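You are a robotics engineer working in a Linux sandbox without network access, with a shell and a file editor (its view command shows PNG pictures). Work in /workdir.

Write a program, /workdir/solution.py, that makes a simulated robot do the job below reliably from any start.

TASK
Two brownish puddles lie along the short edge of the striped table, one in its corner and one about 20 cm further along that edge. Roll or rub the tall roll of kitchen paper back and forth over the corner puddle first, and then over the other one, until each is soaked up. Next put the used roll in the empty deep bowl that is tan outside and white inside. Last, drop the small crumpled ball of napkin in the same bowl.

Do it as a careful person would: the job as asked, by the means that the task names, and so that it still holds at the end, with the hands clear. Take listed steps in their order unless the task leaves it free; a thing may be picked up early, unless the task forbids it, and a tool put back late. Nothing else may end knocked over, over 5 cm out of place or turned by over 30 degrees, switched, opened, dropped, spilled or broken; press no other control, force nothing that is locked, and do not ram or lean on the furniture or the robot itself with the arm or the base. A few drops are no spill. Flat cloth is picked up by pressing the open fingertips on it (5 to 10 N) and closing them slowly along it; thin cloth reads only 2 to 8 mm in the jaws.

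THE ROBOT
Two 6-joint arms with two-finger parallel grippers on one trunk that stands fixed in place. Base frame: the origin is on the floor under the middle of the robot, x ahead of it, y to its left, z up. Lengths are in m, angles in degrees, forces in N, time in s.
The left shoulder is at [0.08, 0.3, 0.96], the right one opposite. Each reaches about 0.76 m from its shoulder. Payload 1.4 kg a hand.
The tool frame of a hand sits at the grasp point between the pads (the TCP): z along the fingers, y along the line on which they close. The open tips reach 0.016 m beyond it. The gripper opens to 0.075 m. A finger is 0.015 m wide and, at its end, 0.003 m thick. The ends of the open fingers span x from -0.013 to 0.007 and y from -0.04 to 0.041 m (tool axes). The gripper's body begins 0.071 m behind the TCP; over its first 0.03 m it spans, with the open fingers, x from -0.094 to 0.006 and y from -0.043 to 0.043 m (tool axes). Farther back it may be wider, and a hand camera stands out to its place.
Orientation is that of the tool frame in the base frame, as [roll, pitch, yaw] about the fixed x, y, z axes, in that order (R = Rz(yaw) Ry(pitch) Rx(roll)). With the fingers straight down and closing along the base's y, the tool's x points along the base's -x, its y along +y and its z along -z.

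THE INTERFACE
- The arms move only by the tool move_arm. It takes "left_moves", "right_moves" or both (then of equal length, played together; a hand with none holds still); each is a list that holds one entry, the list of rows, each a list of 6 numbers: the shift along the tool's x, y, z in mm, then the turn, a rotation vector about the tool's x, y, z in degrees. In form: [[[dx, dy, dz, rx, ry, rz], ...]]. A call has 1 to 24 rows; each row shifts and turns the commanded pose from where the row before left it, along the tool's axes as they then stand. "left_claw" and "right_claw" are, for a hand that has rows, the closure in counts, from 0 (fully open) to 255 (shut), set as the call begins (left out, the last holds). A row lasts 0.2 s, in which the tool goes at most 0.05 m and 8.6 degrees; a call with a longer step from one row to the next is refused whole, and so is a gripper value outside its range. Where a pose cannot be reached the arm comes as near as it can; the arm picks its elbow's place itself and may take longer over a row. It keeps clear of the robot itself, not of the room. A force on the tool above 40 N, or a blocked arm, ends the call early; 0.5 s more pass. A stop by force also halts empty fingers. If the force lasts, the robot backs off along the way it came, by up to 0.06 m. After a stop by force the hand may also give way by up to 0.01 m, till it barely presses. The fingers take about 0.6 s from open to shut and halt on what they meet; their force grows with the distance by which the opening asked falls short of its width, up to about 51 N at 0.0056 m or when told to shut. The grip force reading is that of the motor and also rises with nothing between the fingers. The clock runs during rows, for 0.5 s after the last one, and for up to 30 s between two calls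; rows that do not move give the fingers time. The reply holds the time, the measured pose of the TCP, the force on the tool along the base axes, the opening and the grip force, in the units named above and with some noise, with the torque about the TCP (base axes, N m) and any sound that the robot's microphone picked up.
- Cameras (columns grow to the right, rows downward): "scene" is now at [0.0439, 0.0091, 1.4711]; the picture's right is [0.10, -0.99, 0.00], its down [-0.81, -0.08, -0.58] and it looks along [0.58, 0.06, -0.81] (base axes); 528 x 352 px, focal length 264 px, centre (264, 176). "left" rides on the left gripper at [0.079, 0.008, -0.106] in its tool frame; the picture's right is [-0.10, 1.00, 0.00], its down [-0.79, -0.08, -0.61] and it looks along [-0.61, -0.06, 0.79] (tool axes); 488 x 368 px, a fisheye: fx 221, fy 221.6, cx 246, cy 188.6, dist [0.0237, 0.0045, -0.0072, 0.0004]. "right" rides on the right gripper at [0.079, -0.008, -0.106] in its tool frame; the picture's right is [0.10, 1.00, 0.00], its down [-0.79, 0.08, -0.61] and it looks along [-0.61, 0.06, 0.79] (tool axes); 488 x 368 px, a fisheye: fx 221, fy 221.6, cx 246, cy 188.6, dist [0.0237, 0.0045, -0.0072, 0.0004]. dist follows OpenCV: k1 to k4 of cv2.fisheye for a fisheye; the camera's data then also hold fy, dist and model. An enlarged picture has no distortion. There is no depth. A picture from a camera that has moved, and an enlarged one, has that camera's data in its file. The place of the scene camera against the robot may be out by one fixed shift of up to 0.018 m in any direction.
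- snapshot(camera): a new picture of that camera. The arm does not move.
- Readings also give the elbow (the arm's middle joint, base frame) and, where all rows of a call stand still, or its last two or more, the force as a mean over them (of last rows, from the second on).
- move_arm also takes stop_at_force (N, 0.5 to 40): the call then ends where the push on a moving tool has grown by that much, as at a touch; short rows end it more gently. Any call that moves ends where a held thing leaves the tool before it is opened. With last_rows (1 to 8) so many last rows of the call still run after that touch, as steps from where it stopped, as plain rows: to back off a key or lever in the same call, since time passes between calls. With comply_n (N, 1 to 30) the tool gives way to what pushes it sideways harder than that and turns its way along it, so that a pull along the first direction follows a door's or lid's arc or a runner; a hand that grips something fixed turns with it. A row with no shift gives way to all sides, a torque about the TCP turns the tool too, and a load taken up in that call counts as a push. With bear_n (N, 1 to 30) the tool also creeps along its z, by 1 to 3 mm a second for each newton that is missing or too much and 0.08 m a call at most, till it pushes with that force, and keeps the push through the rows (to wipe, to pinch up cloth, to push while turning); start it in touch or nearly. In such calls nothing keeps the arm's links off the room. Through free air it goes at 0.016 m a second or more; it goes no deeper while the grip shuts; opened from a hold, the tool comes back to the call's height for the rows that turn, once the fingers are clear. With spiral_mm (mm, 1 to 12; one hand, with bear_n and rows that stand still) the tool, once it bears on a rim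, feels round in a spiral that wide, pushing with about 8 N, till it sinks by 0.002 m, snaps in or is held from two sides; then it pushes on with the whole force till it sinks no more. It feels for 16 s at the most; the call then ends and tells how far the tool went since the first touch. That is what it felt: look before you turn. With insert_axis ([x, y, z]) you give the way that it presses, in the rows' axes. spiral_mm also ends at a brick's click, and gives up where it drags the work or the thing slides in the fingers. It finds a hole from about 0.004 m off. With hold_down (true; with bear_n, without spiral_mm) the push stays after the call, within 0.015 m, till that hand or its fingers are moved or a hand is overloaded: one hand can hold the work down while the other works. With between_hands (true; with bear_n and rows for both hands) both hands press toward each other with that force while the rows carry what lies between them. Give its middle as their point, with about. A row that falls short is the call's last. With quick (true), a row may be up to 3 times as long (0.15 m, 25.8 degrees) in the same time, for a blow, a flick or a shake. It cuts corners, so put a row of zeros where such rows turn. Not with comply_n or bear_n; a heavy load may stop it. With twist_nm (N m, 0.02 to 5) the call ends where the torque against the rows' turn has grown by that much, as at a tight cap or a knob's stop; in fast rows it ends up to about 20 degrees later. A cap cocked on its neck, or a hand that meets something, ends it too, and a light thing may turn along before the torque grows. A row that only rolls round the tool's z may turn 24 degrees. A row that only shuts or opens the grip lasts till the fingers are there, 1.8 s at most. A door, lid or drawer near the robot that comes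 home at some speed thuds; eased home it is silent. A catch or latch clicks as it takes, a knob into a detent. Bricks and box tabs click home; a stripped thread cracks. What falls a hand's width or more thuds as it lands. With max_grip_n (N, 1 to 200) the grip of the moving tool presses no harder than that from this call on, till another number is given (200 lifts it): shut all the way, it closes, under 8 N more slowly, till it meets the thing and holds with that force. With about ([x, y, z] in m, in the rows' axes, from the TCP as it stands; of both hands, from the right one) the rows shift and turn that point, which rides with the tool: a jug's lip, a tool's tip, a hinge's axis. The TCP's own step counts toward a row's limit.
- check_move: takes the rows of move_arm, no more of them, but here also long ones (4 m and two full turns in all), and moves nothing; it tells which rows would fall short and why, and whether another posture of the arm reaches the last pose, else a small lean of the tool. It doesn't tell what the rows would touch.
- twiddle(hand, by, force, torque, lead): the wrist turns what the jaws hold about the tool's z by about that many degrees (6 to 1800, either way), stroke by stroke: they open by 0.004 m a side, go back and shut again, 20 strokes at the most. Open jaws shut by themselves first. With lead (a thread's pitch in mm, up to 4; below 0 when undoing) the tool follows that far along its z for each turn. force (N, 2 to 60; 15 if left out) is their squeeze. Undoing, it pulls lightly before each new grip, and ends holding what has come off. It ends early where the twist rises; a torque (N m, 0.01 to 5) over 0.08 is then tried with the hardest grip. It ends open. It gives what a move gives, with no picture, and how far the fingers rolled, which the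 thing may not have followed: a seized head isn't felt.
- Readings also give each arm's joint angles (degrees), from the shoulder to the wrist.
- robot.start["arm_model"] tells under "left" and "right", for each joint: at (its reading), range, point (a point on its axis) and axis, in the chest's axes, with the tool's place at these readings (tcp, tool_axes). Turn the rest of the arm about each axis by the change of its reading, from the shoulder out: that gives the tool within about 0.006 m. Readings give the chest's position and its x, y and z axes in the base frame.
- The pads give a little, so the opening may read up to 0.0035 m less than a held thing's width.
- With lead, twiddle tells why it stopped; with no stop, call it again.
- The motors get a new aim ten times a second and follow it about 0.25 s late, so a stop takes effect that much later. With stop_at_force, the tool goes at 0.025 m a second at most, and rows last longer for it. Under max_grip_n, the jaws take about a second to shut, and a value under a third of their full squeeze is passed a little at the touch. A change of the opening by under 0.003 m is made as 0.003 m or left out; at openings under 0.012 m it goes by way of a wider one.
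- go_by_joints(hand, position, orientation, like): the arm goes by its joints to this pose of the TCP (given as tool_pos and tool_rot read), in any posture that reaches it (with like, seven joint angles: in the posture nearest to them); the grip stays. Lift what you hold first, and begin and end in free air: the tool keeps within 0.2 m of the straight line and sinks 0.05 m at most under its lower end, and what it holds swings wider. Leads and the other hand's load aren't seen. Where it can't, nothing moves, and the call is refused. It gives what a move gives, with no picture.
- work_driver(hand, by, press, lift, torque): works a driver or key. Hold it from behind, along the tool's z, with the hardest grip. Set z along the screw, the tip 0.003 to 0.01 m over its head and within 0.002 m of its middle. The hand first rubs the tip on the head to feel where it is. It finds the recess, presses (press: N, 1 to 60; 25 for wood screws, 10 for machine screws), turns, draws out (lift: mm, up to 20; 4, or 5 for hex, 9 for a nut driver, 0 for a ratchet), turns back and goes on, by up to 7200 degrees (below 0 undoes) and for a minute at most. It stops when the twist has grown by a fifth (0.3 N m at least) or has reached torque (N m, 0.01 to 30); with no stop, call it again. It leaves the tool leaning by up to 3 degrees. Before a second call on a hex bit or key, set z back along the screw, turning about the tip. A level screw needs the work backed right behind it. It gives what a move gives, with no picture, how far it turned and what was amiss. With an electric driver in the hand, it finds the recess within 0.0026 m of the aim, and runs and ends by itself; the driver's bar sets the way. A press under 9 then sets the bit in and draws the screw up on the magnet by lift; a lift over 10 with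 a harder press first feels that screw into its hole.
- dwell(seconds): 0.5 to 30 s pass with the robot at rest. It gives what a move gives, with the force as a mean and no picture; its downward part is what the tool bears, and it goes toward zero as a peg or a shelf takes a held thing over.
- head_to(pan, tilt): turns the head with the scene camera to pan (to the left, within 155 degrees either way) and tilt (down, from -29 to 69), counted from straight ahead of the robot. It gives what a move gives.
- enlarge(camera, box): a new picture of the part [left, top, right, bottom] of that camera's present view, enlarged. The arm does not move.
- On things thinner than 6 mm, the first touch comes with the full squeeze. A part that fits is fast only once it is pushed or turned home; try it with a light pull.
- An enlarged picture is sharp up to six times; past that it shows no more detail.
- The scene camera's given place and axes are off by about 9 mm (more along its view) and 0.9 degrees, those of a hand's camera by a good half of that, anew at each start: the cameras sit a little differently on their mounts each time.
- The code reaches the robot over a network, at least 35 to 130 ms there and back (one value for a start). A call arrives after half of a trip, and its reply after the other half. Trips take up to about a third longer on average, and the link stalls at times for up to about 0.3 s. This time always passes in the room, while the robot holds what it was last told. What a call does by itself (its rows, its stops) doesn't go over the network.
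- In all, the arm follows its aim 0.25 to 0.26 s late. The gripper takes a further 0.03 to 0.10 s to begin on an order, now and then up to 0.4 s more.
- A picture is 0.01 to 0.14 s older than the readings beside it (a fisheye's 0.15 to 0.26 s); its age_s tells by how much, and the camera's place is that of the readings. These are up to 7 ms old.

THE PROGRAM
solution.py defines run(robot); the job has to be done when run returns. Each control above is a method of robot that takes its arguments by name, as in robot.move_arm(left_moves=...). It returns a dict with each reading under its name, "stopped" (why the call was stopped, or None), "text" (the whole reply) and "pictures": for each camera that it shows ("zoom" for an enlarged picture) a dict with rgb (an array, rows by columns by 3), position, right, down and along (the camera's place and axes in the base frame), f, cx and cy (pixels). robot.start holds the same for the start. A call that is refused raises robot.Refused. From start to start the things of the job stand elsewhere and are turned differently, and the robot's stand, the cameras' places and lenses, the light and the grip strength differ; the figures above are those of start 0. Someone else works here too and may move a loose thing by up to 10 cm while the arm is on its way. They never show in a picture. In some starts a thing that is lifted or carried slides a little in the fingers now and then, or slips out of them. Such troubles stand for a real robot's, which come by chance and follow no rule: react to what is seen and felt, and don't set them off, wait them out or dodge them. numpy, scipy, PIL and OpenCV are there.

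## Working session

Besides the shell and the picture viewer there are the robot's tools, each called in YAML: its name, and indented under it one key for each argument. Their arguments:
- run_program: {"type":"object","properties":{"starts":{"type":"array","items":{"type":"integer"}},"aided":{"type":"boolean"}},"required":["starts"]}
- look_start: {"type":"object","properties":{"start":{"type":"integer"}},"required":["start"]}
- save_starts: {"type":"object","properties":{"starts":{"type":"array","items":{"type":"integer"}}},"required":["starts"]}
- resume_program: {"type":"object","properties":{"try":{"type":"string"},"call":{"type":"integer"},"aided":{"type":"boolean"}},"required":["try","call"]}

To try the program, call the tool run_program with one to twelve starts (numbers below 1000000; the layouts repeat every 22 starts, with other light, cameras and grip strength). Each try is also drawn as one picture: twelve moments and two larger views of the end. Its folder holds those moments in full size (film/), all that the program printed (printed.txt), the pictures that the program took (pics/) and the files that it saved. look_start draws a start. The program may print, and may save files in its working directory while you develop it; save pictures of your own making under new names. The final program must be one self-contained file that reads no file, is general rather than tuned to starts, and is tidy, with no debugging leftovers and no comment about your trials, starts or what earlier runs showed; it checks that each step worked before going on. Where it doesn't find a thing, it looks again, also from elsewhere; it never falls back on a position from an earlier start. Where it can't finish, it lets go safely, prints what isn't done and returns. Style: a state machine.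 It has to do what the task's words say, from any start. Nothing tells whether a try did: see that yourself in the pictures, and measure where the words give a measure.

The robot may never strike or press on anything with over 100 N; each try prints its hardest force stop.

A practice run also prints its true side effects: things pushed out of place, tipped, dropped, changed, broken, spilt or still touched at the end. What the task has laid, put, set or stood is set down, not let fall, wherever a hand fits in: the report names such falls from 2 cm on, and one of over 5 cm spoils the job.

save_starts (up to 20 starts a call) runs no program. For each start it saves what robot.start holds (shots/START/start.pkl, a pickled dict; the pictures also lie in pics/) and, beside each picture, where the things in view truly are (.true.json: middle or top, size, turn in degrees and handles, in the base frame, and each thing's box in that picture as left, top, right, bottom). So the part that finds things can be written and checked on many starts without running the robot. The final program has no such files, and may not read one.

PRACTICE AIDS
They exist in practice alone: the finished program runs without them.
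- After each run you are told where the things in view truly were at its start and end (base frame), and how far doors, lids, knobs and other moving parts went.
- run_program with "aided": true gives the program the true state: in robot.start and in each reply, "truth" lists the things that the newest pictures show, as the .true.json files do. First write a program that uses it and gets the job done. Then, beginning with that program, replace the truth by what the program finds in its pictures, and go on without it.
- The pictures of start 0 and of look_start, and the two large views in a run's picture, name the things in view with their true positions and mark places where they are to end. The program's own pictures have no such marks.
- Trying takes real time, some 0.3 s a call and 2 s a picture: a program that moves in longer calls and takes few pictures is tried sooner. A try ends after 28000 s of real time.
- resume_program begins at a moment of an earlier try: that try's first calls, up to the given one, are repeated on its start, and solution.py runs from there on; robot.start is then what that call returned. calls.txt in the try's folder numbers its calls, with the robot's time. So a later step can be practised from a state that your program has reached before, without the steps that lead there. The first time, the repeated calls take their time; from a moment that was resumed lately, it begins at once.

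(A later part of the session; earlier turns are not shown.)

```bash
cd /workdir; cat src/hands.py
```

```text
# A shallow grip on the roll's end stays short of its flap. A deep one needs the flap to point away from the hand.
GRIP_PITCH, SHALLOW, DEEP, DEEPEST, FLAP_AWAY = 28, 0.017, 0.032, 0.042, 18
PARKED = np.array([0.33, 0.42, 1.08]), tool_frame(25, 50)
# The clear part of the table, counted from the corner puddle, and the height of what stands around it.
CLEAR_LOW, CLEAR_HIGH, CLUTTER_HEIGHT = np.array([-0.09, -0.485]), np.array([0.43, 0.07]), 0.11


def bowl_distance(points, bowl):
    """How far points lie from the bowl's wall."""
    local = np.stack([np.linalg.norm(points[..., :2] - bowl[:2], axis=-1) - BOWL_FOOT_RADIUS,
                      points[..., 2] - TABLE_Z], -1)
    wall = np.array([BOWL_RADIUS - BOWL_FOOT_RADIUS, BOWL_HEIGHT])
    return np.linalg.norm(local - np.clip(local @ wall / (wall @ wall), 0, 1)[..., None] * wall, axis=-1)


def room_in_bowl(points, bowl):
    """How far points lie inside the bowl's wall, or inside a funnel over its rim."""
    radius = np.interp(points[..., 2] - TABLE_Z, [0, BOWL_HEIGHT, 1], [BOWL_FOOT_RADIUS, BOWL_RADIUS, 1])
    return radius - 0.003 - np.linalg.norm(points[..., :2] - bowl[:2], axis=-1)


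def roll_frame(yaw, lean=0.0):
    """Axes of a roll whose top leans back, against yaw."""
    return turn([0, 0, yaw]) @ turn([0, -lean, 0])


def best_of(plans):
    """Of plans that each begin with their merit, the rest of the best one."""
    return max(plans, key=lambda plan: plan[0])[1:]


class Handling:
    """The left arm's moves among the things on the table."""

    def __init__(self, robot):
        self.arm = Arm(robot, "left")
        self.bowl = self.napkin = self.puddles = None
        self.roll = None  # the roll while it is out of the hand
        self.hold = None  # the roll while it is held, in the tool frame
        self.roll_sighting = None  # the scene camera's last view of the roll, with the roll as it fits that
        self.deep_misses = 0

    @property
    def held(self):
        return self.hold.carried_to(self.arm.position, self.arm.axes)

    @property
    def hold_pitch(self):
        """The hand's pitch at which the held roll hangs upright."""
        return np.degrees(np.arctan2(-self.hold.axis[2], -self.hold.axis[0]))

    @property
    def hold_depth(self):
        """How far the fingers reach over the held roll's end."""
        return self.hold.end @ self.hold.axis + 0.008

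    @property
    def work_depth(self):
        return DEEP if self.deep_misses < 3 else SHALLOW

    def suits_work(self, roll, axes, slack=38):
        """Whether a hand with these axes stands rightly to the roll and its flap for the grip to work with."""
        pitch = np.degrees(np.arctan2(-roll.axis @ axes[:, 2], -roll.axis @ axes[:, 0]))
        return abs(pitch - GRIP_PITCH) < 9 and (self.work_depth == SHALLOW
                                                or abs(roll.flap_bearing(axes) - FLAP_AWAY) < slack)

    @property
    def firm(self):
        """Whether the roll sits at the right angle and deep enough in the fingers to work with."""
        return (self.suits_work(self.hold, np.eye(3), 45)
                and 0.68 * self.work_depth < self.hold_depth < self.work_depth + 0.014)

    def carry_pose(self, place, height, frame):
        """The pose that brings the held roll's foot over place, its lowest point at this height above the table."""
        axis = self.hold.axis
        left = unit(np.array([0.0, 1.0, 0.0]) - axis * axis[1])
        axes = frame @ np.array([np.cross(left, axis), left, axis])
        position = place - axes @ (self.hold.centre - axis * HALF_ROLL)
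        return position + UP * (height - self.hold.carried_to(position, axes).lowest), axes

    def upright_over(self, place, height, aside=0.0):
        return self.carry_pose(place, height, roll_frame(self.arm.heading(place) + aside))

    def clearance(self, position, axes, ignore=()):
        """The least room between the hand, with the roll if it holds it, and the things around."""
        middles, radii = self.arm.hull(position, axes)
        room = [middles[:, 2] - radii - TABLE_Z + 0.012]
        if self.hold and "roll" not in ignore:
            roll = self.hold.carried_to(position, axes)
            middles = np.vstack([middles, roll.along(0.085, 7), roll.flap_edge])
            radii = np.r_[radii, [ROLL_RADIUS + 0.003] * 7, [0.002] * 7]
        if self.roll and "roll" not in ignore:
            room.append(self.roll.distance(middles) - radii)
        if self.bowl is not None:
            room.append(bowl_distance(middles, self.bowl) - radii)
        if self.napkin is not None and "napkin" not in ignore:
            room.append(np.linalg.norm(middles - self.napkin, axis=1) - radii - NAPKIN_RADIUS)
        if self.puddles is not None:
            x, y, z = (middles - self.puddles[0]).T
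            room.append(np.maximum(np.minimum(CLEAR_HIGH[0] - x, y - CLEAR_LOW[1]), z - CLUTTER_HEIGHT) + 0.02 - radii)
        return np.concatenate(room).min()

    def path_room(self, poses):
        """The least room on the straight way through these poses; below 0 also where the arm doesn't reach."""
        room = 1.0
        for (a, a_axes), (b, b_axes) in zip(poses[:-1], poses[1:]):
            swing = turn_of(a_axes.T @ b_axes)
            for share in np.linspace(0, 1, 2 + int(np.linalg.norm(b - a) / 0.02 + np.linalg.norm(swing) / 8))[1:]:
                pose = a + share * (b - a), a_axes @ turn(share * swing)
                room = min(room, self.clearance(*pose), 0.04 + 10 * self.arm.spare(*pose))
                if self.hold:
                    room = min(room, self.hold.carried_to(*pose).lowest)
        return room

    def travel(self, position, axes, step=0.025):
        """Goes to a pose by the plainest way that keeps clear of things."""
        arm = self.arm
        start, goal = arm.aim, arm.within_reach(position, axes)

        def drawn(pose, back, up):
            return arm.within_reach(pose[0] - back * level_way(arm.heading(pose[0])) + up * UP, pose[1])

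        ways = [[goal]]
        for back, up in ((0, 0.04), (0.05, 0.02), (0.04, 0.08), (0.12, 0.05), (0.08, 0.15), (0.16, 0.15)):
            ways += [[drawn(goal, back, up), goal], [drawn(start, back, up), goal],
                     [drawn(start, back, up), drawn(goal, back, up), goal]]
        wanted = min(0.04, self.path_room([start, start]), self.path_room([goal, goal])) - 0.004
        rooms = []
        for way in ways:
            rooms.append(self.path_room([start] + way))
            if rooms[-1] >= wanted:
                break
        if max(rooms) < max(wanted - 0.005, 0.01): print('  tight way', round(max(rooms), 3), round(wanted, 3))  # DEBUG
        arm.follow(ways[int(np.argmax(rooms))], step=step)

    def rise(self, height, way=UP):
        arm = self.arm
        arm.move(*arm.within_reach(arm.position + height * way, arm.axes), step=0.012)

    def sink(self, depth, up=UP, step=0.004):
        """Moves the hand against up by depth; returns True as soon as it bears on something."""
        arm, stalled = self.arm, 0
        goal = arm.position @ up - depth
        while arm.position @ up > goal + 0.0015:
            before = arm.position
            arm.shift(-step * up)
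            stalled = stalled + 1 if (before - arm.position) @ up < 0.45 * step else 0
            if stalled == 2:
                return True
        return False

    def close_on(self, least_gap, most_gap):
        """Shuts the fingers; whether they hold something of this width, which is watched from then on."""
        self.arm.grip(255)
        holds = least_gap < self.arm.gap < most_gap
        self.arm.least_gap = least_gap if holds else -1.0
        return holds

    def open_hand(self):
        self.hold, self.arm.least_gap = None, -1.0
        self.arm.grip(0)

    def look_from_above(self, place, back, height, pitch):
        yaw = self.arm.heading(place)
        self.travel(place - back * level_way(yaw) + height * UP, tool_frame(yaw, pitch), step=0.03)
        return self.arm.look()

    def calibrate_wrist(self):
        """Finds the wrist's offsets from the bowl's rim, which is level and of known height.

        Returns the rim's middle as the hand's camera sees it, or None."""
        arm, sightings = self.arm, []
        local = self.look_from_above(self.bowl, 0.18, 0.29, 55).seen_from(arm.position, arm.axes)
        for bend in range(-9, 10, 3):
            position, axes = arm.bent(*arm.reading, bend, 0)
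            view = local.carried_to(position, axes)
            foot, _ = find_bowl(view, self.bowl[:2] - 0.08, self.bowl[:2] + 0.08)
            rim, axis, fit = fit_rim(view, foot, depth=0.012, tilt=3)
            sightings.append((fit, (rim - position) @ axes, axis @ axes, fit))
        rim, axis, fit = best_of(sightings)
        print('  rim fits', np.round([s[0] for s in sightings], 2)); keep('hbowl', local.carried_to(arm.position, arm.axes), self)  # DEBUG
        if fit < 0.3:
            return None

        def misses(offsets):
            arm.calibrate(*offsets)
            return np.r_[(arm.position[2] + arm.axes[2] @ rim - RIM_Z) / 0.002, np.degrees(arm.axes[:2] @ axis) / 1.5]

        arm.calibrate(*least_squares(misses, [0.0, 0.0]).x)
        return arm.position + arm.axes @ rim

    def plan_grip(self):
        """The best shallow grip on an end of the roll, or None.

        Returns the roll with its axis toward that end, the hand's pose, and its offset before it closes in."""
        lying, plans = self.roll.axis[2] < 0.3, []
        grips = [(pitch, 0) for pitch in range(-14, 61 if lying else GRIP_PITCH + 1, 2)]
        grips += [(pitch, 180) for pitch in range(20, 61, 4) if lying]
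        for axis in [self.roll.axis, -self.roll.axis][:1 + lying]:
            roll = Roll(self.roll.centre, axis, self.roll.flap)
            ahead = level_way(self.arm.heading(roll.end)) - UP * (1 - axis[2])
            ahead = unit(ahead - axis * (axis @ ahead))
            for aside, (pitch, spin), past in product(range(-60, 61, 12), grips, (0.002, -0.004)):
                frame = np.column_stack([ahead, np.cross(axis, ahead), axis]) @ turn([0, 0, aside])
                lift = (0.007 - past * np.sin(np.radians(pitch))) / np.cos(np.radians(pitch)) - SHALLOW
                point, axes = roll.end + frame @ [past, 0, lift], frame @ tool_frame(0, pitch, spin)
                hover = frame @ ([-0.06, 0, 0] if lying else [0, 0, 0.04])
                spare = min(self.arm.spare(point + share * hover, axes) for share in (0, 0.75))
                if spare < -0.01:
                    continue
                room = min(self.clearance(point + share * hover, axes, ["roll"]) for share in (0, 1))
                merit = 8000 * (min(spare, 0.002) + min(room, 0.015)) + 2000 * past - abs(pitch - GRIP_PITCH) - 0.3 * spin
                if not lying:
                    merit += (30 * self.suits_work(roll, axes, 20) - 0.3 * abs(aside)
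                              - 0.5 * abs(wrap(roll.flap_bearing(axes) - FLAP_AWAY)))
                if room > 0.003:
                    plans.append((merit, roll, point, axes, hover))
        return best_of(plans) if plans else None

    def grasp_roll(self, roll, point, axes, hover):
        """Brings the open fingers over the roll's end under the hand camera's eye and shuts them."""
        arm, standing, sightings = self.arm, roll.axis[2] == 1, [self.roll_sighting]
        print('  plan', roll.axis, axes[:, 2], 'pitch', round(np.degrees(np.arctan2(-roll.axis @ axes[:, 2], -roll.axis @ axes[:, 0]))), 'spare', round(arm.spare(point, axes), 3))  # DEBUG
        self.travel(point + 1.3 * hover - 0.05 * axes[:, 2], axes)
        for back in (0.05, 0.0):
            arm.settle(*arm.within_reach(point + hover - back * axes[:, 2], axes))
            view = arm.look()
            keep('near', view, self, roll, roll.end, 0.004, 1 if standing else 4)  # DEBUG
            seen, fit = fit_roll(view, roll, roll.end, 0.004, 1 if standing else 4)
            print('  near', seen.end, np.degrees(seen.axis - roll.axis), round(fit, 2))  # DEBUG
            if fit < 0.18:
                return False
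            swing = np.eye(3) if standing else turn(np.degrees(np.cross(roll.axis, seen.axis)))
            point, axes, hover = seen.end + swing @ (point - roll.end), swing @ axes, swing @ hover
            roll = Roll(seen.end - swing @ roll.axis * HALF_ROLL, swing @ roll.axis)
            sightings.append((view, seen))
        if standing:
            self.roll = roll = Roll(roll.centre, UP, find_flap(sightings))
            print('  flap err', tflap(self, roll), 'bearing', round(roll.flap_bearing(axes)))  # DEBUG
        up, deep = unit(hover), standing and self.suits_work(roll, axes)
        arm.shift(point + 0.65 * hover - arm.position, step=0.008)
        arm.trim(point + 0.65 * hover)
        self.sink(0.32 * hover @ up, up)
        arm.trim(point + up * ((arm.position - point) @ up))
        point = point - deep * (self.work_depth - SHALLOW) * up
        self.sink((arm.position - point) @ up, up)
        print('  sunk', deep, ((arm.position - point) * 1000).round(1)); tr(arm)  # DEBUG
        if (arm.position - point) @ up > 0.008 or not self.close_on(0.035, 0.056 if deep else 0.07):
            self.deep_misses += deep
            self.open_hand()
            self.rise(1.25 + 0.4 * deep, hover)
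            return False
        self.hold, self.roll = roll.seen_from(arm.position, arm.axes), None
        print('  hold', (self.hold.centre*1000).round(1), arm.gap)  # DEBUG
        return True

    def check_hold(self):
        """Sees with the hand's camera whether the roll has slid in the fingers; True if it sits firmly."""
        view = self.arm.look()
        keep('hold', view, self)  # DEBUG
        slide = rim_shift(view.seen_from(self.arm.position, self.arm.axes), self.hold, DEEPEST - self.hold_depth)
        self.hold.centre = self.hold.centre + slide * self.hold.axis
        print('  check hold', round(slide * 1000), 'pitch', round(self.hold_pitch), 'depth', round(1000 * self.hold.end @ self.hold.axis + 8), self.firm, 'err', ((self.held.centre - ttrue(self, 'kitchen roll')) * 1000).round())  # DEBUG
        return self.firm

    def lift_roll(self, height=0.06):
        self.rise(height - self.held.lowest)

    def touch_down(self, place, aside=0.0):
        """From above a place, brings the held roll upright onto the table."""
        self.arm.move(*self.upright_over(place, 0.024, aside), step=0.01)
        return self.sink(0.05)

    def plan_turn(self, place):
        """How far to turn the hand aside when it stands the roll at a place, so that the flap points away."""
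        def merit(aside):
            pose = self.upright_over(place, 0.02, aside)
            short = min(self.arm.spare(*pose) - 0.012, self.clearance(*pose) - 0.025, 0)
            return 5000 * short - 0.1 * abs(aside) - abs(wrap(self.hold.flap_bearing(np.eye(3)) + aside - FLAP_AWAY))

        return max(range(-60, 61, 5), key=merit)

    def let_roll_go(self):
        self.arm.shift(0.004 * UP)
        self.roll = self.held
        self.open_hand()
        self.rise(0.07)

    def plan_laying(self):
        """The pose that lays the held roll, level as it is, crosswise and near."""
        arm, roll, plans = self.arm, self.held, []
        for x, y, yaw in grid(np.arange(0.03, 0.2, 0.03), np.arange(-0.24, 0.0, 0.04), np.arange(-90, 91, 10)):
            swing = turn([0, 0, yaw])
            end = flat(self.puddles[0]) + [x, y, roll.end[2]]
            pose = end + swing @ (arm.position - roll.end), swing @ arm.axes
            ends = self.hold.carried_to(*pose).along(HALF_ROLL, 2)
            inside = np.min(np.minimum((ends - self.puddles[0])[:, 0] - 0.02, -(ends - self.puddles[0])[:, 1]))
            room = min(inside + 0.02, self.clearance(*pose), arm.spare(*pose) + 0.015, 0.02)
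            plans.append((10 * room - np.linalg.norm((ends - arm.base)[:, :2], axis=1).max(), *pose))
        return best_of(plans)

    def rub(self, tracks):
        """Rubs the roll's foot back and forth across the fingers, on tracks given by middle and half length."""
        arm, first = self.arm, self.off_bowl(tracks[0][0])
        self.travel(*self.upright_over(first, 0.05))
        if not self.check_hold():
            return False
        touched = self.touch_down(first)
        if touched:
            frame, height = roll_frame(arm.heading(first)), self.hold.carried_to(*arm.aim).lowest
            print('  touched', round(self.held.lowest, 4), round(height, 4))  # DEBUG
            for middle, half in tracks:
                ends = [middle + frame[:, 1] * half * side for side in (0, 1, -1, 1, -1, 0)]
                arm.follow([self.carry_pose(self.off_bowl(end), height, frame) for end in ends], step=0.012)
        self.lift_roll()
        return touched

    def off_bowl(self, place):
        """The place, moved out to where an upright roll stays clear of the bowl."""
        way = flat(place - self.bowl)
        return place + unit(way) * max(0.0, BOWL_RADIUS + ROLL_RADIUS + 0.012 - np.linalg.norm(way))

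    def plan_pinch(self, ball):
        """The room that the arm has to spare when it takes the ball, and its best pose for that."""
        plans, ignore = [], ["napkin", "roll"] if self.hold else ["napkin"]
        for aside, pitch in grid([0, -15, 15, -30, 30, -45, 45, -60], np.arange(42, 71, 4)):
            yaw = self.arm.heading(ball) + aside
            point, axes = flat(ball) - 0.005 * level_way(yaw) + UP * (TABLE_Z + 0.022), tool_frame(yaw, pitch)
            poses = [(point + rise * UP, axes) for rise in (0.004, 0.04)]
            margin = min(min(self.arm.spare(*pose), self.clearance(*pose, ignore) - 0.006) for pose in poses)
            plans.append((min(margin, 0.012) + 2e-5 * (pitch - 0.5 * abs(aside)), margin, point, axes))
        return best_of(plans)

    def rake_pose(self, ball, pull, gap, aside, least_lean):
        """The pose that sets the roll's foot behind the ball, as upright as the reach allows.

        Where the arm is too short, the foot comes to lie on the ball. Also returns how far beside its line."""
        for lean in range(least_lean, 52, 3):
            frame = roll_frame(self.arm.heading(ball) + aside, lean)
            axis = frame[:, 2]
            normal = unit(pull - UP * (pull @ axis) / axis[2])
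            on_axis = ball - normal * (ROLL_RADIUS + NAPKIN_RADIUS + gap)
            foot = on_axis + axis * (TABLE_Z + 0.011 + ROLL_RADIUS * np.hypot(*axis[:2]) - on_axis[2]) / axis[2]
            wanted, axes = self.carry_pose(foot, 0.011, frame)
            if self.arm.spare(wanted + 0.03 * UP, axes) > 0.004:
                break
        position, axes = self.arm.within_reach(wanted, axes)
        body = Roll(self.hold.centre, self.hold.axis)
        while body.carried_to(position, axes).distance(ball) < NAPKIN_RADIUS - 0.004:
            position = position + 0.002 * UP
        return position, axes, abs(np.cross(position - wanted, pull)[2])

    def plan_rake(self):
        """The poses of the best short pull on the ball that keeps clear of the bowl, and where it leaves the ball."""
        def worth(place):
            apart = np.linalg.norm(flat(place - self.bowl))
            return 0.5 * min(self.plan_pinch(place)[0], 0.014) + 0.2 * min(apart, 0.2) + 0.8 * min(apart, 0.17)

        ball, plans, now = self.napkin, [], worth(self.napkin)
        for veer, length in grid([0, 15, 30, 45, 60, 80], [0.035, 0.06]):
            pull = level_way(self.arm.heading(ball) + 180 - veer)
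            after = ball + pull * length
            gain = worth(after) - now
            for aside, lean in ((0, 0), (-15, 0), (-30, 0), (-45, 0), (-30, 24), (-50, 24), (-50, 36)):
                *poses, beside = zip(*(self.rake_pose(ball + pull * length * share, pull, 0.014 * (share == 0), aside, lean)
                                       for share in np.linspace(0, 1, 4)))
                poses = list(zip(*poses))
                room = min(self.clearance(*pose, ["napkin"]) for pose in poses)
                perch = self.hold.carried_to(*poses[0]).lowest
                merit = 0.5 * min(room, 0.04) + gain - perch - 2 * beside[0] + 2e-5 * (aside - veer - 2 * lean) - 0.01 * length
                if room > 0.009 and beside[0] < 0.012:
                    plans.append((merit, poses, after, (veer, length, aside, lean, room, perch, beside[0], gain)))
        if plans: print('  rake', np.round(best_of(plans)[2], 3))  # DEBUG
        return best_of(plans)[:2] if plans else None

    def rake(self, poses, after):
        """Draws the ball nearer with the roll's foot."""
        arm, (position, axes), planned = self.arm, poses[0], self.hold.centre
        self.travel(position + 0.06 * UP, axes)
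        if not self.check_hold():
            return
        poses = [(point + frame @ (planned - self.hold.centre), frame) for point, frame in poses]
        position = poses[0][0]
        arm.settle(position + 0.03 * UP, axes)
        arm.shift(-0.02 * UP, step=0.008)
        arm.trim(position)
        for (old, old_axes), (new, new_axes) in zip(poses[:-1], poses[1:]):
            arm.move(arm.aim[0] + new - old, new_axes @ old_axes.T @ arm.aim[1], step=0.006, angle=3)
            arm.trim(new, 0.003)
        self.napkin = after
        self.lift_roll(0.07)

    def stow_pose(self, height):
        """The pose in which the held roll, its foot at this height, and the hand have most room at the bowl."""
        plans, offsets = [], np.vstack([np.zeros(3), ring([0.008, 0.016, 0.024], 12)])
        for lean in range(0, 46, 3):
            position, axes = self.carry_pose(self.bowl, height, roll_frame(self.arm.heading(self.bowl), lean))
            points, (middles, radii) = self.hold.carried_to(position, axes).points(0), self.arm.hull(position, axes)
            rooms = np.minimum(room_in_bowl(points + offsets[:, None], self.bowl).min(1),
                               (bowl_distance(middles + offsets[:, None], self.bowl) - radii).min(1))
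            for offset, room in zip(offsets, rooms):
                short = min(self.arm.spare(position + offset + 0.015 * UP, axes) - 0.006, 0)
                merit = min(room, 0.03) + 5 * short - 1e-4 * lean - 0.2 * np.linalg.norm(offset)
                plans.append((merit, position + offset, axes, (lean, *(1000 * offset[:2]), 1000 * room, 1000 * short)))
        if height < 0.01: print('  stow', np.round(best_of(plans)[2]))  # DEBUG
        return best_of(plans)[:2]

    def lower_into_bowl(self, most):
        """Lowers the roll till it bears; where that is higher than most, draws it out again and returns False."""
        arm = self.arm
        poses = [self.stow_pose(height) for height in (0.15, 0.11, 0.07, 0.005)]
        poses[-1:] = [(poses[-1][0] + rise * UP, poses[-1][1]) for rise in (0.04, 0.024)]
        for pose in poses:
            arm.glide(*pose)
            print('     off', ((self.held.along(HALF_ROLL, 2) - self.hold.carried_to(*pose).along(HALF_ROLL, 2)) * 1000).round().ravel())  # DEBUG
        rests = self.sink(0.045) and self.held.lowest < most
        print('  in bowl', rests, round(self.held.lowest, 3), 'err', ((self.held.centre - ttrue(self, 'kitchen roll')) * 1000).round())  # DEBUG
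        if not rests:
            arm.follow(poses[2::-1], step=0.008)
        return rests

    def draw_out_of_bowl(self):
        self.arm.shift(0.015 * UP, step=0.008)
        for height in (0.04, 0.08, 0.12, 0.17):
            self.arm.glide(*self.stow_pose(height))

    def pinch_napkin(self):
        """From above the ball, lowers the fingers round it and shuts them."""
        arm = self.arm
        _, point, axes = self.plan_pinch(self.napkin)
        arm.settle(*arm.within_reach(point + 0.04 * UP, axes))
        arm.shift(-0.018 * UP, step=0.008)
        if self.sink(arm.position[2] - point[2]):
            point = flat(point) + UP * arm.position[2]
        arm.trim(point, 0.002)
        tr(arm, 'crumpled napkin')  # DEBUG
        pinched = self.close_on(0.006, 0.06)
        if pinched:
            self.napkin = None
        else:
            self.open_hand()
        self.rise(0.08)
        return pinched

    def drop_pose(self):
        """The pose from which the ball falls into the freest part of the bowl."""
        plans = []
        for spot in self.bowl + ring([0.03, 0.045, 0.06], 18):
            shaft = spot + np.outer([0.09, 0.13, 0.17], UP)
            free = min(self.roll.distance(shaft).min(), room_in_bowl(shaft[1], self.bowl))
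            for height, pitch in grid([0.16, 0.19, 0.23], np.arange(0, 51, 10)):
                point, axes = spot + height * UP, tool_frame(self.arm.heading(spot), pitch)
                room, spare = self.clearance(point, axes), self.arm.spare(point, axes)
                merit = 10 * min(spare, 0.004) + 2 * min(room, 0.012) + 0.3 * min(room, 0.03) + free - 0.1 * height
                plans.append((merit, point, axes, (free, room, spare, pitch)))
        print('  drop plan', np.round(best_of(plans)[2], 3))  # DEBUG
        return best_of(plans)[:2]
```

```bash
cd /workdir; sed -n 1,300p src/job.py
```

```text
WORK_LOW, WORK_HIGH = np.array([0.32, -0.4]), np.array([0.92, 0.44])
BALL_LOW, BALL_HIGH = np.array([-0.075, -0.375]), np.array([0.35, 0.04])  # counted from the corner puddle
HEAD_POSES = ((8, 48), (0, 54), (16, 42))


def block(low, high, top):
    return grid([low[0], high[0]], [low[1], high[1]], [TABLE_Z, TABLE_Z + top])


def about(point, reach, top=0.0):
    return block(point[:2] - reach, point[:2] + reach, top)


def box_about(view, points):
    """The part of a picture, of the picture's own shape, that holds these points."""
    size = np.array(view.rgb.shape[1::-1], float)
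    pixels = np.clip(view.project(points), 0, size)
    part = size * np.clip((np.ptp(pixels, axis=0) / size).max(), 1 / 6, 1)
    corner = np.clip((pixels.min(0) + pixels.max(0) - part) / 2, 0, size - part)
    return [int(round(value)) for value in (*corner, *(corner + part))]


def in_sight(view, centres, solids):
    """At which of these places a view would show the whole ball."""
    return mean_at(view, 1 - covered(view, solids), centres, 1.2 * NAPKIN_RADIUS * STAR) > 0.95


def tracks_over(spots):
    """A few short tracks that together pass over these spots."""
    tracks = []
    while len(spots) > 8 and len(tracks) < 5:
        sample = spots[::1 + len(spots) // 300]
        crowds = np.linalg.norm(sample[:, None] - spots, axis=-1) < 0.022
        crowd = crowds[np.argmax(crowds.sum(1))]
        tracks.append((spots[crowd].mean(0), 0.016))
        spots = spots[~crowd]
    return tracks


class Eyes:
    """Enlarged pictures of places on the table."""

    def __init__(self, robot, arm):
        self.robot, self.arm = robot, arm
        self.turns, self.whole = 0, None
        self.correction = np.zeros(3), np.eye(3)

    def turn_head(self):
        pan, tilt = HEAD_POSES[self.turns % len(HEAD_POSES)]
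        self.turns += 1
        self.robot.head_to(pan=pan, tilt=tilt)
        self.whole = View(self.robot.snapshot(camera="scene")["pictures"]["scene"])

    def scene(self, points):
        box = box_about(self.whole.carried_to(*self.correction), points)
        return View(self.robot.enlarge(camera="scene", box=box)["pictures"]["zoom"]).carried_to(*self.correction)

    def align(self, seen, true, depth_errors):
        """Puts the scene camera's place and axes right, from where it showed some points and where they are."""
        origin = self.whole.carried_to(*self.correction).origin
        sight = unit(seen - origin)
        frames = np.stack([*across(sight), sight], -1)
        errors = np.array([[0.003, 0.003, error] for error in depth_errors])

        def misses(x):
            off = origin + x[:3] + (seen - origin) @ turn(x[3:]).T - true
            return np.r_[(np.einsum("ni,nij->nj", off, frames) / errors).ravel(), x[:3] / 0.012, x[3:] / 0.8]

        x = least_squares(misses, np.zeros(6)).x
        print('  shift', x[:3] * 1000, x[3:], misses(x)[:6].round(1), 'cal', round(self.arm.bend, 1), round(self.arm.twist, 1))  # DEBUG
        position, axes = self.correction
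        self.correction = origin + x[:3] + turn(x[3:]) @ (position - origin), turn(x[3:]) @ axes

    def hand(self, whole, points):
        reply = self.robot.enlarge(camera=self.arm.side, box=box_about(whole, points))
        return self.arm.view_of(reply["pictures"]["zoom"])


class State(Enum):
    """The job's states; each is handled by the method of its name."""

    START = "start"
    SURVEY = "survey"
    CALIBRATE = "calibrate_cameras"
    TAKE_ROLL = "take_roll"
    LAY_ROLL = "lay_roll"
    REGRIP = "regrip"
    RUB = "rub_puddle"
    CHECK_PUDDLE = "check_puddle"
    RAKE = "rake_napkin"
    STOW_ROLL = "stow_roll"
    FETCH_ROLL = "fetch_roll"
    TAKE_NAPKIN = "take_napkin"
    DROP_NAPKIN = "drop_napkin"
    DONE = "done"


MOST_VISITS = {State.SURVEY: 36, State.TAKE_ROLL: 24, State.REGRIP: 16, State.RUB: 16, State.CHECK_PUDDLE: 12,
               State.RAKE: 20, State.STOW_ROLL: 10, State.FETCH_ROLL: 2, State.TAKE_NAPKIN: 12}
SIDE_ON = -40  # the hand's turn at which the scene camera sees the held roll from the side


class Job(Handling):
    """The state machine."""

    def __init__(self, robot):
        super().__init__(robot)
        self.eyes = Eyes(robot, self.arm)
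        self.visits, self.calibrated = Counter(), False
        self.soaked, self.passes, self.leftovers = 0, 0, None
        self.stow_tries = self.pinch_tries = 0
        self.misses = []  # places where the ball seemed to lie and did not
        self.bowl_before = None  # the bowl's place and a picture of it, from before the ball is taken
        self.napkin_near = self.roll_stowed = self.napkin_dropped = False

    def run(self):
        state = State.START
        while state is not State.DONE:
            self.visits[state] += 1
            if self.visits[state] > MOST_VISITS.get(state, 7):
                break
            print(state.name, round(self.arm.reply['time_s']))  # DEBUG
            try:
                state = getattr(self, state.value)()
            except (Blocked, Lost, self.arm.robot.Refused) as trouble:
                print('TROUBLE', repr(trouble), self.arm.position, self.arm.reply['text'][:150].replace('\n', ' '))  # DEBUG
                state = self.recover(trouble)
        self.finish()

    def next_step(self):
        """The state that takes up the first thing not yet done."""
        if self.roll_stowed:
            return State.DONE if self.napkin_dropped else State.TAKE_NAPKIN
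        if not self.hold:
            return State.SURVEY
        if not self.firm:
            return State.REGRIP
        if self.soaked < 2:
            return State.RUB
        return State.STOW_ROLL if self.napkin_near else State.RAKE

    def recover(self, trouble):
        """Frees the hand upward after a move that ended early or a thing that slipped away."""
        try:
            self.arm.resume()
            if isinstance(trouble, Lost) or not self.hold:
                self.open_hand()
            self.rise(np.clip(TABLE_Z + 0.3 - self.arm.position[2], 0, 0.08))
        except (Blocked, Lost, self.arm.robot.Refused) as again:
            print('TROUBLE again', repr(again))  # DEBUG
            self.hold = self.hold if self.arm.gap > self.arm.least_gap else None
        return self.next_step()

    def finish(self):
        """Sets down what is still held, draws the hand clear and tells what isn't done."""
        try:
            if self.hold:
                self.regrip()
            self.open_hand()
            self.travel(*PARKED)
        except (Blocked, Lost, self.arm.robot.Refused):
            print("The hand could not be drawn clear.")
        steps = {"the corner puddle is not soaked up": self.soaked > 0,
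                 "the second puddle is not soaked up": self.soaked > 1,
                 "the roll is not in the bowl": self.roll_stowed,
                 "the napkin is not in the bowl": self.napkin_dropped}
        for step, done in steps.items():
            if not done:
                print("Not done:", step)

    def solids(self):
        """The bowl and the roll, to tell what they hide."""
        roll = self.held if self.hold else self.roll
        return [bowl_solid(self.bowl)] + ([roll.points()] if roll else [])

    def see_roll(self, guess):
        """The roll that stands or lies near a guess, as the scene camera sees it closely, or None."""
        view, standing = self.eyes.scene(guess.points(0.032)), guess.axis[2] == 1
        roll, fit = fit_roll(view, guess, guess.centre, 0.015, 0.7 if standing else 6)
        self.roll_sighting = view, roll
        centre = view.at_height(roll.centre, TABLE_Z + (HALF_ROLL if standing else ROLL_RADIUS))
        print('  see roll', centre, roll.axis, round(fit, 2), 'err', terr(self, 'kitchen roll', centre)); keep('roll', view, self, guess, guess.centre, 0.015, 0.7 if standing else 6)  # DEBUG
        if not standing:
            return Roll(centre, unit(flat(roll.axis))) if fit > 0.3 else None
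        return Roll(centre, UP, find_flap([self.roll_sighting])) if fit > 0.2 else None

    def see_hold(self):
        """Sees from the side whether the roll has swung in the fingers, and then how deep it sits."""
        arm, held = self.arm, self.held
        view = self.eyes.scene(held.points(0.04))
        roll, fit = fit_roll(view, held, arm.position, 0.005, 8)
        axis = unit(np.cross(np.cross(roll.axis, roll.centre - view.origin), arm.axes[:, 1])) @ arm.axes
        swing = np.degrees(np.arcsin(np.cross(self.hold.axis, axis * np.sign(axis @ self.hold.axis))[1]))
        print('  see hold', round(swing, 1), round(fit, 2)); keep('side', view, self, held, arm.position, 0.005, 8)  # DEBUG
        if fit > 0.15 and abs(swing) > 6.5:
            self.hold = self.hold.carried_to(np.zeros(3), turn([0, swing, 0]))
        return self.check_hold()

    def see_bowl(self):
        """Finds the bowl anew, past the hand and what it holds; returns how far it has moved, or None."""
        view = self.eyes.scene(about(self.bowl, 0.21, BOWL_HEIGHT))
        solids = self.arm.solids() + self.solids()[1:]
        foot, fit = find_bowl(view, self.bowl[:2] - 0.13, self.bowl[:2] + 0.13, solids)
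        bowl = fit_rim(view, foot, solids)[0] - BOWL_HEIGHT * UP
        print('  see bowl', bowl, round(fit, 2), 'err', terr(self, 'enamel bowl', bowl)); keep('bowl', view, self)  # DEBUG
        if fit < 0.55:
            return None
        moved, self.bowl = np.linalg.norm(bowl - self.bowl), bowl
        return moved

    def see_roll_in_bowl(self):
        view = self.eyes.scene(about(self.bowl, 0.14, ROLL_LENGTH))
        roll, fit = find_roll_in_bowl(view, self.bowl)
        self.roll_sighting = view, roll
        print('  roll in bowl', roll.centre, roll.axis, round(fit, 2), 'err', terr(self, 'kitchen roll', roll.centre)); keep('stowed', view, self)  # DEBUG
        return roll if fit > 0.9 else None

    def see_roll_on_table(self, view):
        """The roll that stands, or else lies, on the table, or None."""
        guess, fit = find_standing_roll(view, WORK_LOW, WORK_HIGH)
        print('  standing', guess.centre, round(fit, 2))  # DEBUG
        roll = self.see_roll(guess) if fit > 0.7 else None
        if roll or self.puddles is None:
            return roll
        view = self.eyes.scene(block(*self.clear_part(), 0.07))
        guess, fit = find_lying_roll(view, *self.clear_part(), [bowl_solid(self.bowl)])
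        print('  lying', guess.centre, guess.axis, round(fit, 2), 'err', terr(self, 'kitchen roll', guess.centre)); keep('lying', view, self)  # DEBUG
        return self.see_roll(guess) if fit > 0.6 else None

    def clear_part(self):
        return self.puddles[0][:2] + CLEAR_LOW + 0.015, self.puddles[0][:2] + CLEAR_HIGH - 0.015

    def napkin_places(self, step):
        """Where the ball may lie: on the clear part of the table, but not where a close look has missed it."""
        corner = self.puddles[0][:2]
        centres = places(corner + BALL_LOW, corner + BALL_HIGH, step, [TABLE_Z + 0.02])
        for place, reach in [(self.bowl, BOWL_FOOT_RADIUS + NAPKIN_RADIUS)] + [(miss, 0.03) for miss in self.misses]:
            centres = centres[np.linalg.norm((centres - place)[:, :2], axis=1) > reach]
        return centres

    def spot_napkin(self, view, enlarge, solids):
        """The ball's place, first picked in a wide view and then borne out in an enlarged one, or None."""
        centres = self.napkin_places(0.005)
        centres = centres[view.shows(view.project(centres), 6)]
        for _ in range(2):
            if len(centres) < 100:
                break
            guess, fit = find_napkin(view, centres, solids)
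            print('  napkin?', guess, round(fit, 2), 'err', terr(self, 'crumpled napkin', guess)); keep('nap', view, self, solids, centres)  # DEBUG
            if fit < 0.3:
                break
            close = enlarge(about(guess, 0.1))
            ball, fit = find_napkin(close, guess + grid(*[np.arange(-0.03, 0.031, 0.002)] * 2, [0]), solids)
            print('  napkin!', ball, round(fit, 2), 'err', terr(self, 'crumpled napkin', ball)); keep('napz', close, self, solids, guess)  # DEBUG
            if fit > 0.55:
                return ball
            centres = centres[np.linalg.norm(centres - guess, axis=1) > 0.04]
        return None

    def napkin_by_hand(self):
        view = self.arm.look()
        return self.spot_napkin(view, lambda points: self.eyes.hand(view, points), self.solids())

    def stand_aside(self):
        """Takes the arm out of the scene camera's way, a held roll staying over the table."""
        self.travel(*(self.upright_over(self.puddles[0], 0.05, SIDE_ON) if self.hold else PARKED))

    def plan_lookout(self, centres, weights):
        """The hand's pose from which its camera best shows these weighted places, and which of them it shows."""
        arm, plans = self.arm, []
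        spots = places(*self.clear_part(), 0.05, [TABLE_Z + 0.26])
        for spot, (aside, pitch) in product(spots, grid([-40, -20, 0, 20, 40], [44, 58])):
            axes = tool_frame(arm.heading(spot) + aside, pitch)
            if arm.spare(spot, axes) < 0.005 or self.clearance(spot, axes) < 0.04:
                continue
            view = arm.camera.carried_to(spot, axes)
            roll = self.hold.carried_to(spot, axes) if self.hold else self.roll
            shown = in_sight(view, centres, [bowl_solid(self.bowl), roll.points(0.015),
                                             spot + finger_outline()[0] @ axes.T])
            plans.append((weights @ (shown / np.linalg.norm(centres - view.origin, axis=1) ** 2), (spot, axes), shown))
        return best_of(plans)

    def locate_napkin(self, lookouts=3):
        """Looks for the ball with the scene camera, then with the hand's from some lookouts; True if it is found."""
        last, self.napkin = self.napkin, None
        self.see_bowl()
        view, solids = self.eyes.scene(block(*self.clear_part(), 0.05)), self.solids() + self.arm.solids()
        self.napkin = self.spot_napkin(view, self.eyes.scene, solids)
        centres = self.napkin_places(0.02)
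        weights = np.where(in_sight(view, centres, self.solids()), 1.0, 30.0)
        if last is not None:
            weights[np.linalg.norm(centres - last, axis=1) < 0.04] += 100
        for _ in range(lookouts):
            if self.napkin is not None:
                break
            pose, shown = self.plan_lookout(centres, weights)
            print('  lookout', pose[0], pose[1][:, 2], shown.sum(), (weights > 1).sum(), (shown & (weights > 1)).sum())  # DEBUG
            self.travel(*pose)
```

```bash
cd /workdir; sed -n 301,520p src/job.py
```

```text
            self.napkin = self.napkin_by_hand()
            weights[shown] *= 0.02
        return self.napkin is not None

    def start(self):
        arm = self.arm
        arm.find_camera()
        self.eyes.turn_head()
        arm.move(flat(arm.position) + UP * (TABLE_Z + 0.19), tool_frame(0, 55))
        return State.SURVEY

    def survey(self):
        """From a parked arm, finds the bowl, the roll, the puddles and, if it shows, the napkin."""
        self.travel(*PARKED, step=0.035)
        view = self.eyes.scene(block(WORK_LOW, WORK_HIGH, ROLL_LENGTH))
        bowl, fit = find_bowl(view, WORK_LOW, WORK_HIGH)
        print('  bowl', bowl, round(fit, 2), 'err', terr(self, 'enamel bowl', fit_rim(view, bowl)[0], True)); keep('survey', view, self)  # DEBUG
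        if fit < 0.55:
            return self.look_again()
        self.bowl = fit_rim(view, bowl)[0] - BOWL_HEIGHT * UP
        roll = self.see_roll_in_bowl() if self.soaked else None
        self.roll_stowed = roll is not None and self.soaked == 2 and self.napkin_near
        roll, last = roll or self.see_roll_on_table(view), self.roll
        if roll is None:
            return self.look_again()
        unmoved = last and np.linalg.norm(last.centre - roll.centre) < (0.06 if self.roll_stowed else 0.025)
        self.roll = Roll(roll.centre, roll.axis, last.flap) if unmoved and last.flap.any() else roll
        if self.puddles is None:
            puddles, fit = find_puddles(view, WORK_LOW - 0.06, WORK_HIGH, self.solids())
            print('  puddles', puddles, round(fit, 2), 'rel', [((p - ttrue(self, 'enamel bowl'))[:2] * 1000).round() for p in puddles])  # DEBUG
            if fit < 0.4:
                return self.look_again()
            self.puddles = puddles
        if not self.calibrated:
            return State.CALIBRATE
        if self.roll_stowed:
            return self.next_step()
        ball = self.spot_napkin(view, self.eyes.scene, self.solids())
        self.napkin = self.napkin if ball is None else ball
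        return State.TAKE_ROLL

    def look_again(self):
        self.eyes.turn_head()
        return State.SURVEY

    def rim_in_scene(self):
        view = self.eyes.scene(about(self.bowl, 0.14, BOWL_HEIGHT))
        return fit_rim(view, self.bowl, depth=0.015)[0]

    def calibrate_cameras(self):
        """Finds the offsets of the wrist and the scene camera, from what both cameras see of bowl and puddle."""
        corner, before = self.puddles[0], self.rim_in_scene()
        view = self.eyes.scene(about(corner, 0.11))
        in_scene, _ = wet_spots(view, corner, self.solids()); keep('spud', view, self, corner)
        rim = self.calibrate_wrist()
        if rim is None:
            return State.SURVEY
        print('  study bowl', rim, 'err', terr(self, 'enamel bowl', rim), 'cal', round(self.arm.bend, 1), round(self.arm.twist, 1))  # DEBUG
        corner = corner + flat(rim) - flat(self.bowl)
        view = self.look_from_above(corner, 0.05, 0.24, 60)
        by_hand, _ = wet_spots(view, corner, ()); keep('hpud', view, self, corner)
        print('  puddle', len(in_scene), len(by_hand), 'rel', ((by_hand.mean(0) - ttrue(self, 'enamel bowl'))[:2] * 1000).round())  # DEBUG
        self.travel(*PARKED, step=0.035)
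        after = self.rim_in_scene()
        if min(len(in_scene), len(by_hand)) > 1500 and np.linalg.norm(after - before) < 0.012:
            self.eyes.align(np.array([(before + after) / 2, in_scene.mean(0)]), np.array([rim, by_hand.mean(0)]), [0.005, 0.03])
            self.calibrated, self.puddles = True, None
        return State.SURVEY

    def take_roll(self):
        if CALIBRATE_ONLY: return State.DONE  # DEBUG
        roll, plan = self.roll, self.plan_grip()
        if plan is None:
            return self.look_again()
        if not self.grasp_roll(*plan):
            return State.SURVEY
        if np.linalg.norm(flat(roll.centre - self.bowl)) < BOWL_RADIUS:
            self.draw_out_of_bowl()
        else:
            self.lift_roll(0.05)
        if abs(self.hold_pitch) > 42:
            return State.LAY_ROLL
        return self.next_step() if roll.axis[2] == 1 else State.REGRIP

    def lay_roll(self):
        """Lays a fallen roll, which could only be taken the wrong way round, where it can be taken rightly."""
        self.travel(*self.plan_laying(), step=0.015)
        self.sink(0.08)
        self.let_roll_go()
        return State.SURVEY

    def free_place(self):
        """A dry place well inside the table where the roll can stand and be taken again at its best pitch."""
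        corner, plans = self.puddles[0], []
        for place in corner + grid(np.arange(0.06, 0.17, 0.01), np.arange(-0.16, -0.02, 0.01), [0]):
            pose = place + UP * (ROLL_LENGTH + 0.03), tool_frame(self.arm.heading(place), GRIP_PITCH)
            room = [min(np.linalg.norm(place - puddle) for puddle in self.puddles) - 0.085, self.arm.spare(*pose),
                    np.linalg.norm(place - self.bowl) - 0.18, corner[1] - place[1] - 0.03]
            if self.napkin is not None:
                room.append(np.linalg.norm(flat(place - self.napkin)) - 0.08)
            plans.append((min(room), place))
        return best_of(plans)[0]

    def regrip(self):
        """Stands the roll on the table within easy reach, to take it anew."""
        place = self.free_place()
        self.travel(*self.upright_over(place, 0.05, SIDE_ON))
        self.see_hold()
        aside = self.plan_turn(place)
        print('  turn', aside, round(self.hold.flap_bearing(np.eye(3))))  # DEBUG
        self.travel(*self.upright_over(place, 0.05, aside))
        if not self.touch_down(place, aside):
            return State.REGRIP
        self.let_roll_go()
        return State.SURVEY

    def rub_puddle(self):
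        puddle = self.puddles[self.soaked]
        ahead = 0.027 * level_way(self.arm.heading(puddle))
        tracks = [(puddle, 0.028), (puddle + ahead, 0.022), (puddle - ahead, 0.022)]
        if not self.rub(tracks if self.leftovers is None else tracks_over(self.leftovers)):
            return self.next_step()
        self.passes += 1
        return State.CHECK_PUDDLE

    def check_puddle(self):
        """Looks at the rubbed place, with the roll held where neither it nor the arm hides that."""
        puddle = self.puddles[self.soaked]
        self.see_bowl()
        for place in (self.puddles[1 - self.soaked], self.puddles[0] + [0.15, 0.02, 0]):
            self.travel(*self.upright_over(self.off_bowl(place), 0.06))
            view = self.eyes.scene(about(puddle, 0.11))
            self.leftovers, seen = wet_spots(view, puddle, self.solids() + self.arm.solids())
            print('  wet', len(self.leftovers), round(seen, 2), [((t[0]-puddle)[:2]*1000).round() for t in tracks_over(self.leftovers)]); keep('wet', view, self, puddle)  # DEBUG
            if seen > 0.9:
                break
        if len(self.leftovers) <= (0, 25, 250)[min(self.passes - 1, 2)]:
            self.soaked, self.passes, self.leftovers = self.soaked + 1, 0, None
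        return self.next_step()

    def rake_napkin(self):
        """While the roll is at hand, draws the ball to where the fingers can take it."""
        self.stand_aside()
        if not self.see_hold():
            return State.REGRIP
        plan = self.locate_napkin() and self.plan_pinch(self.napkin)[0] < 0.008 and self.plan_rake()
        if plan:
            self.rake(*plan)
        self.napkin_near = not plan
        return self.next_step()

    def stow_roll(self):
        """Sets the roll down in the bowl."""
        self.travel(*self.stow_pose(0.17))
        moved = self.see_bowl()
        if moved is None:
            self.stand_aside()
            self.see_bowl()
        if moved is None or moved > 0.015 or not self.check_hold():
            return self.next_step()
        self.stow_tries += 1
        if not self.lower_into_bowl(0.022 if self.stow_tries == 1 else 0.045):
            return State.REGRIP
        self.let_roll_go()
        return State.SURVEY

    def fetch_roll(self):
        """Goes back for the roll, to rake a ball that has come to lie out of reach."""
        self.napkin_near = self.roll_stowed = False
        self.stow_tries = self.pinch_tries = 0
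        return State.SURVEY

    def take_napkin(self):
        self.stand_aside()
        self.bowl_before = self.bowl, self.eyes.scene(about(self.bowl, 0.12, BOWL_HEIGHT))
        if not self.locate_napkin():
            self.misses = []
            self.eyes.turn_head()
            return State.TAKE_NAPKIN
        for _ in range(3):
            margin, point, axes = self.plan_pinch(self.napkin)
            print('  pinch', round(margin, 3), point, axes[:, 2])  # DEBUG
            if margin < (-0.012 if self.pinch_tries < 2 else 0):
                return State.FETCH_ROLL
            self.travel(point + 0.085 * UP, axes)
            ball = self.napkin_by_hand()
            if ball is None:
                self.misses.append(self.napkin)
                return State.TAKE_NAPKIN
            moved, self.napkin = np.linalg.norm(ball - self.napkin), ball
            if moved < 0.025:
                break
        self.pinch_tries += 1
        return State.DROP_NAPKIN if self.pinch_napkin() else State.TAKE_NAPKIN

    def drop_napkin(self):
        """Lets the ball fall into the bowl beside the roll, and makes sure that it lies there."""
        for _ in range(3):
            pose = self.drop_pose()
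            self.travel(*pose)
            self.arm.trim(pose[0], 0.003)
            if (self.see_bowl() or 0) < 0.02:
                break
        print('  drop', self.arm.position - self.bowl); tr(self.arm, 'crumpled napkin')  # DEBUG
        self.open_hand()
        self.rise(0.04)
        self.travel(*PARKED)
        bowl, before = self.bowl_before
        after = self.eyes.scene(about(bowl, 0.12, BOWL_HEIGHT))
        print('  changed', change_in_bowl(before, after, bowl), 'nap at', ttrue(self, 'crumpled napkin', True) - self.bowl); keep('before', before, self); keep('after', after, self)  # DEBUG
        shows = np.linalg.norm(bowl - self.bowl) < 0.015 and change_in_bowl(before, after, bowl) > 0.5
        self.napkin_dropped = shows or not self.locate_napkin(1)
        return self.next_step()


def run(robot):
    Job(robot).run()
```

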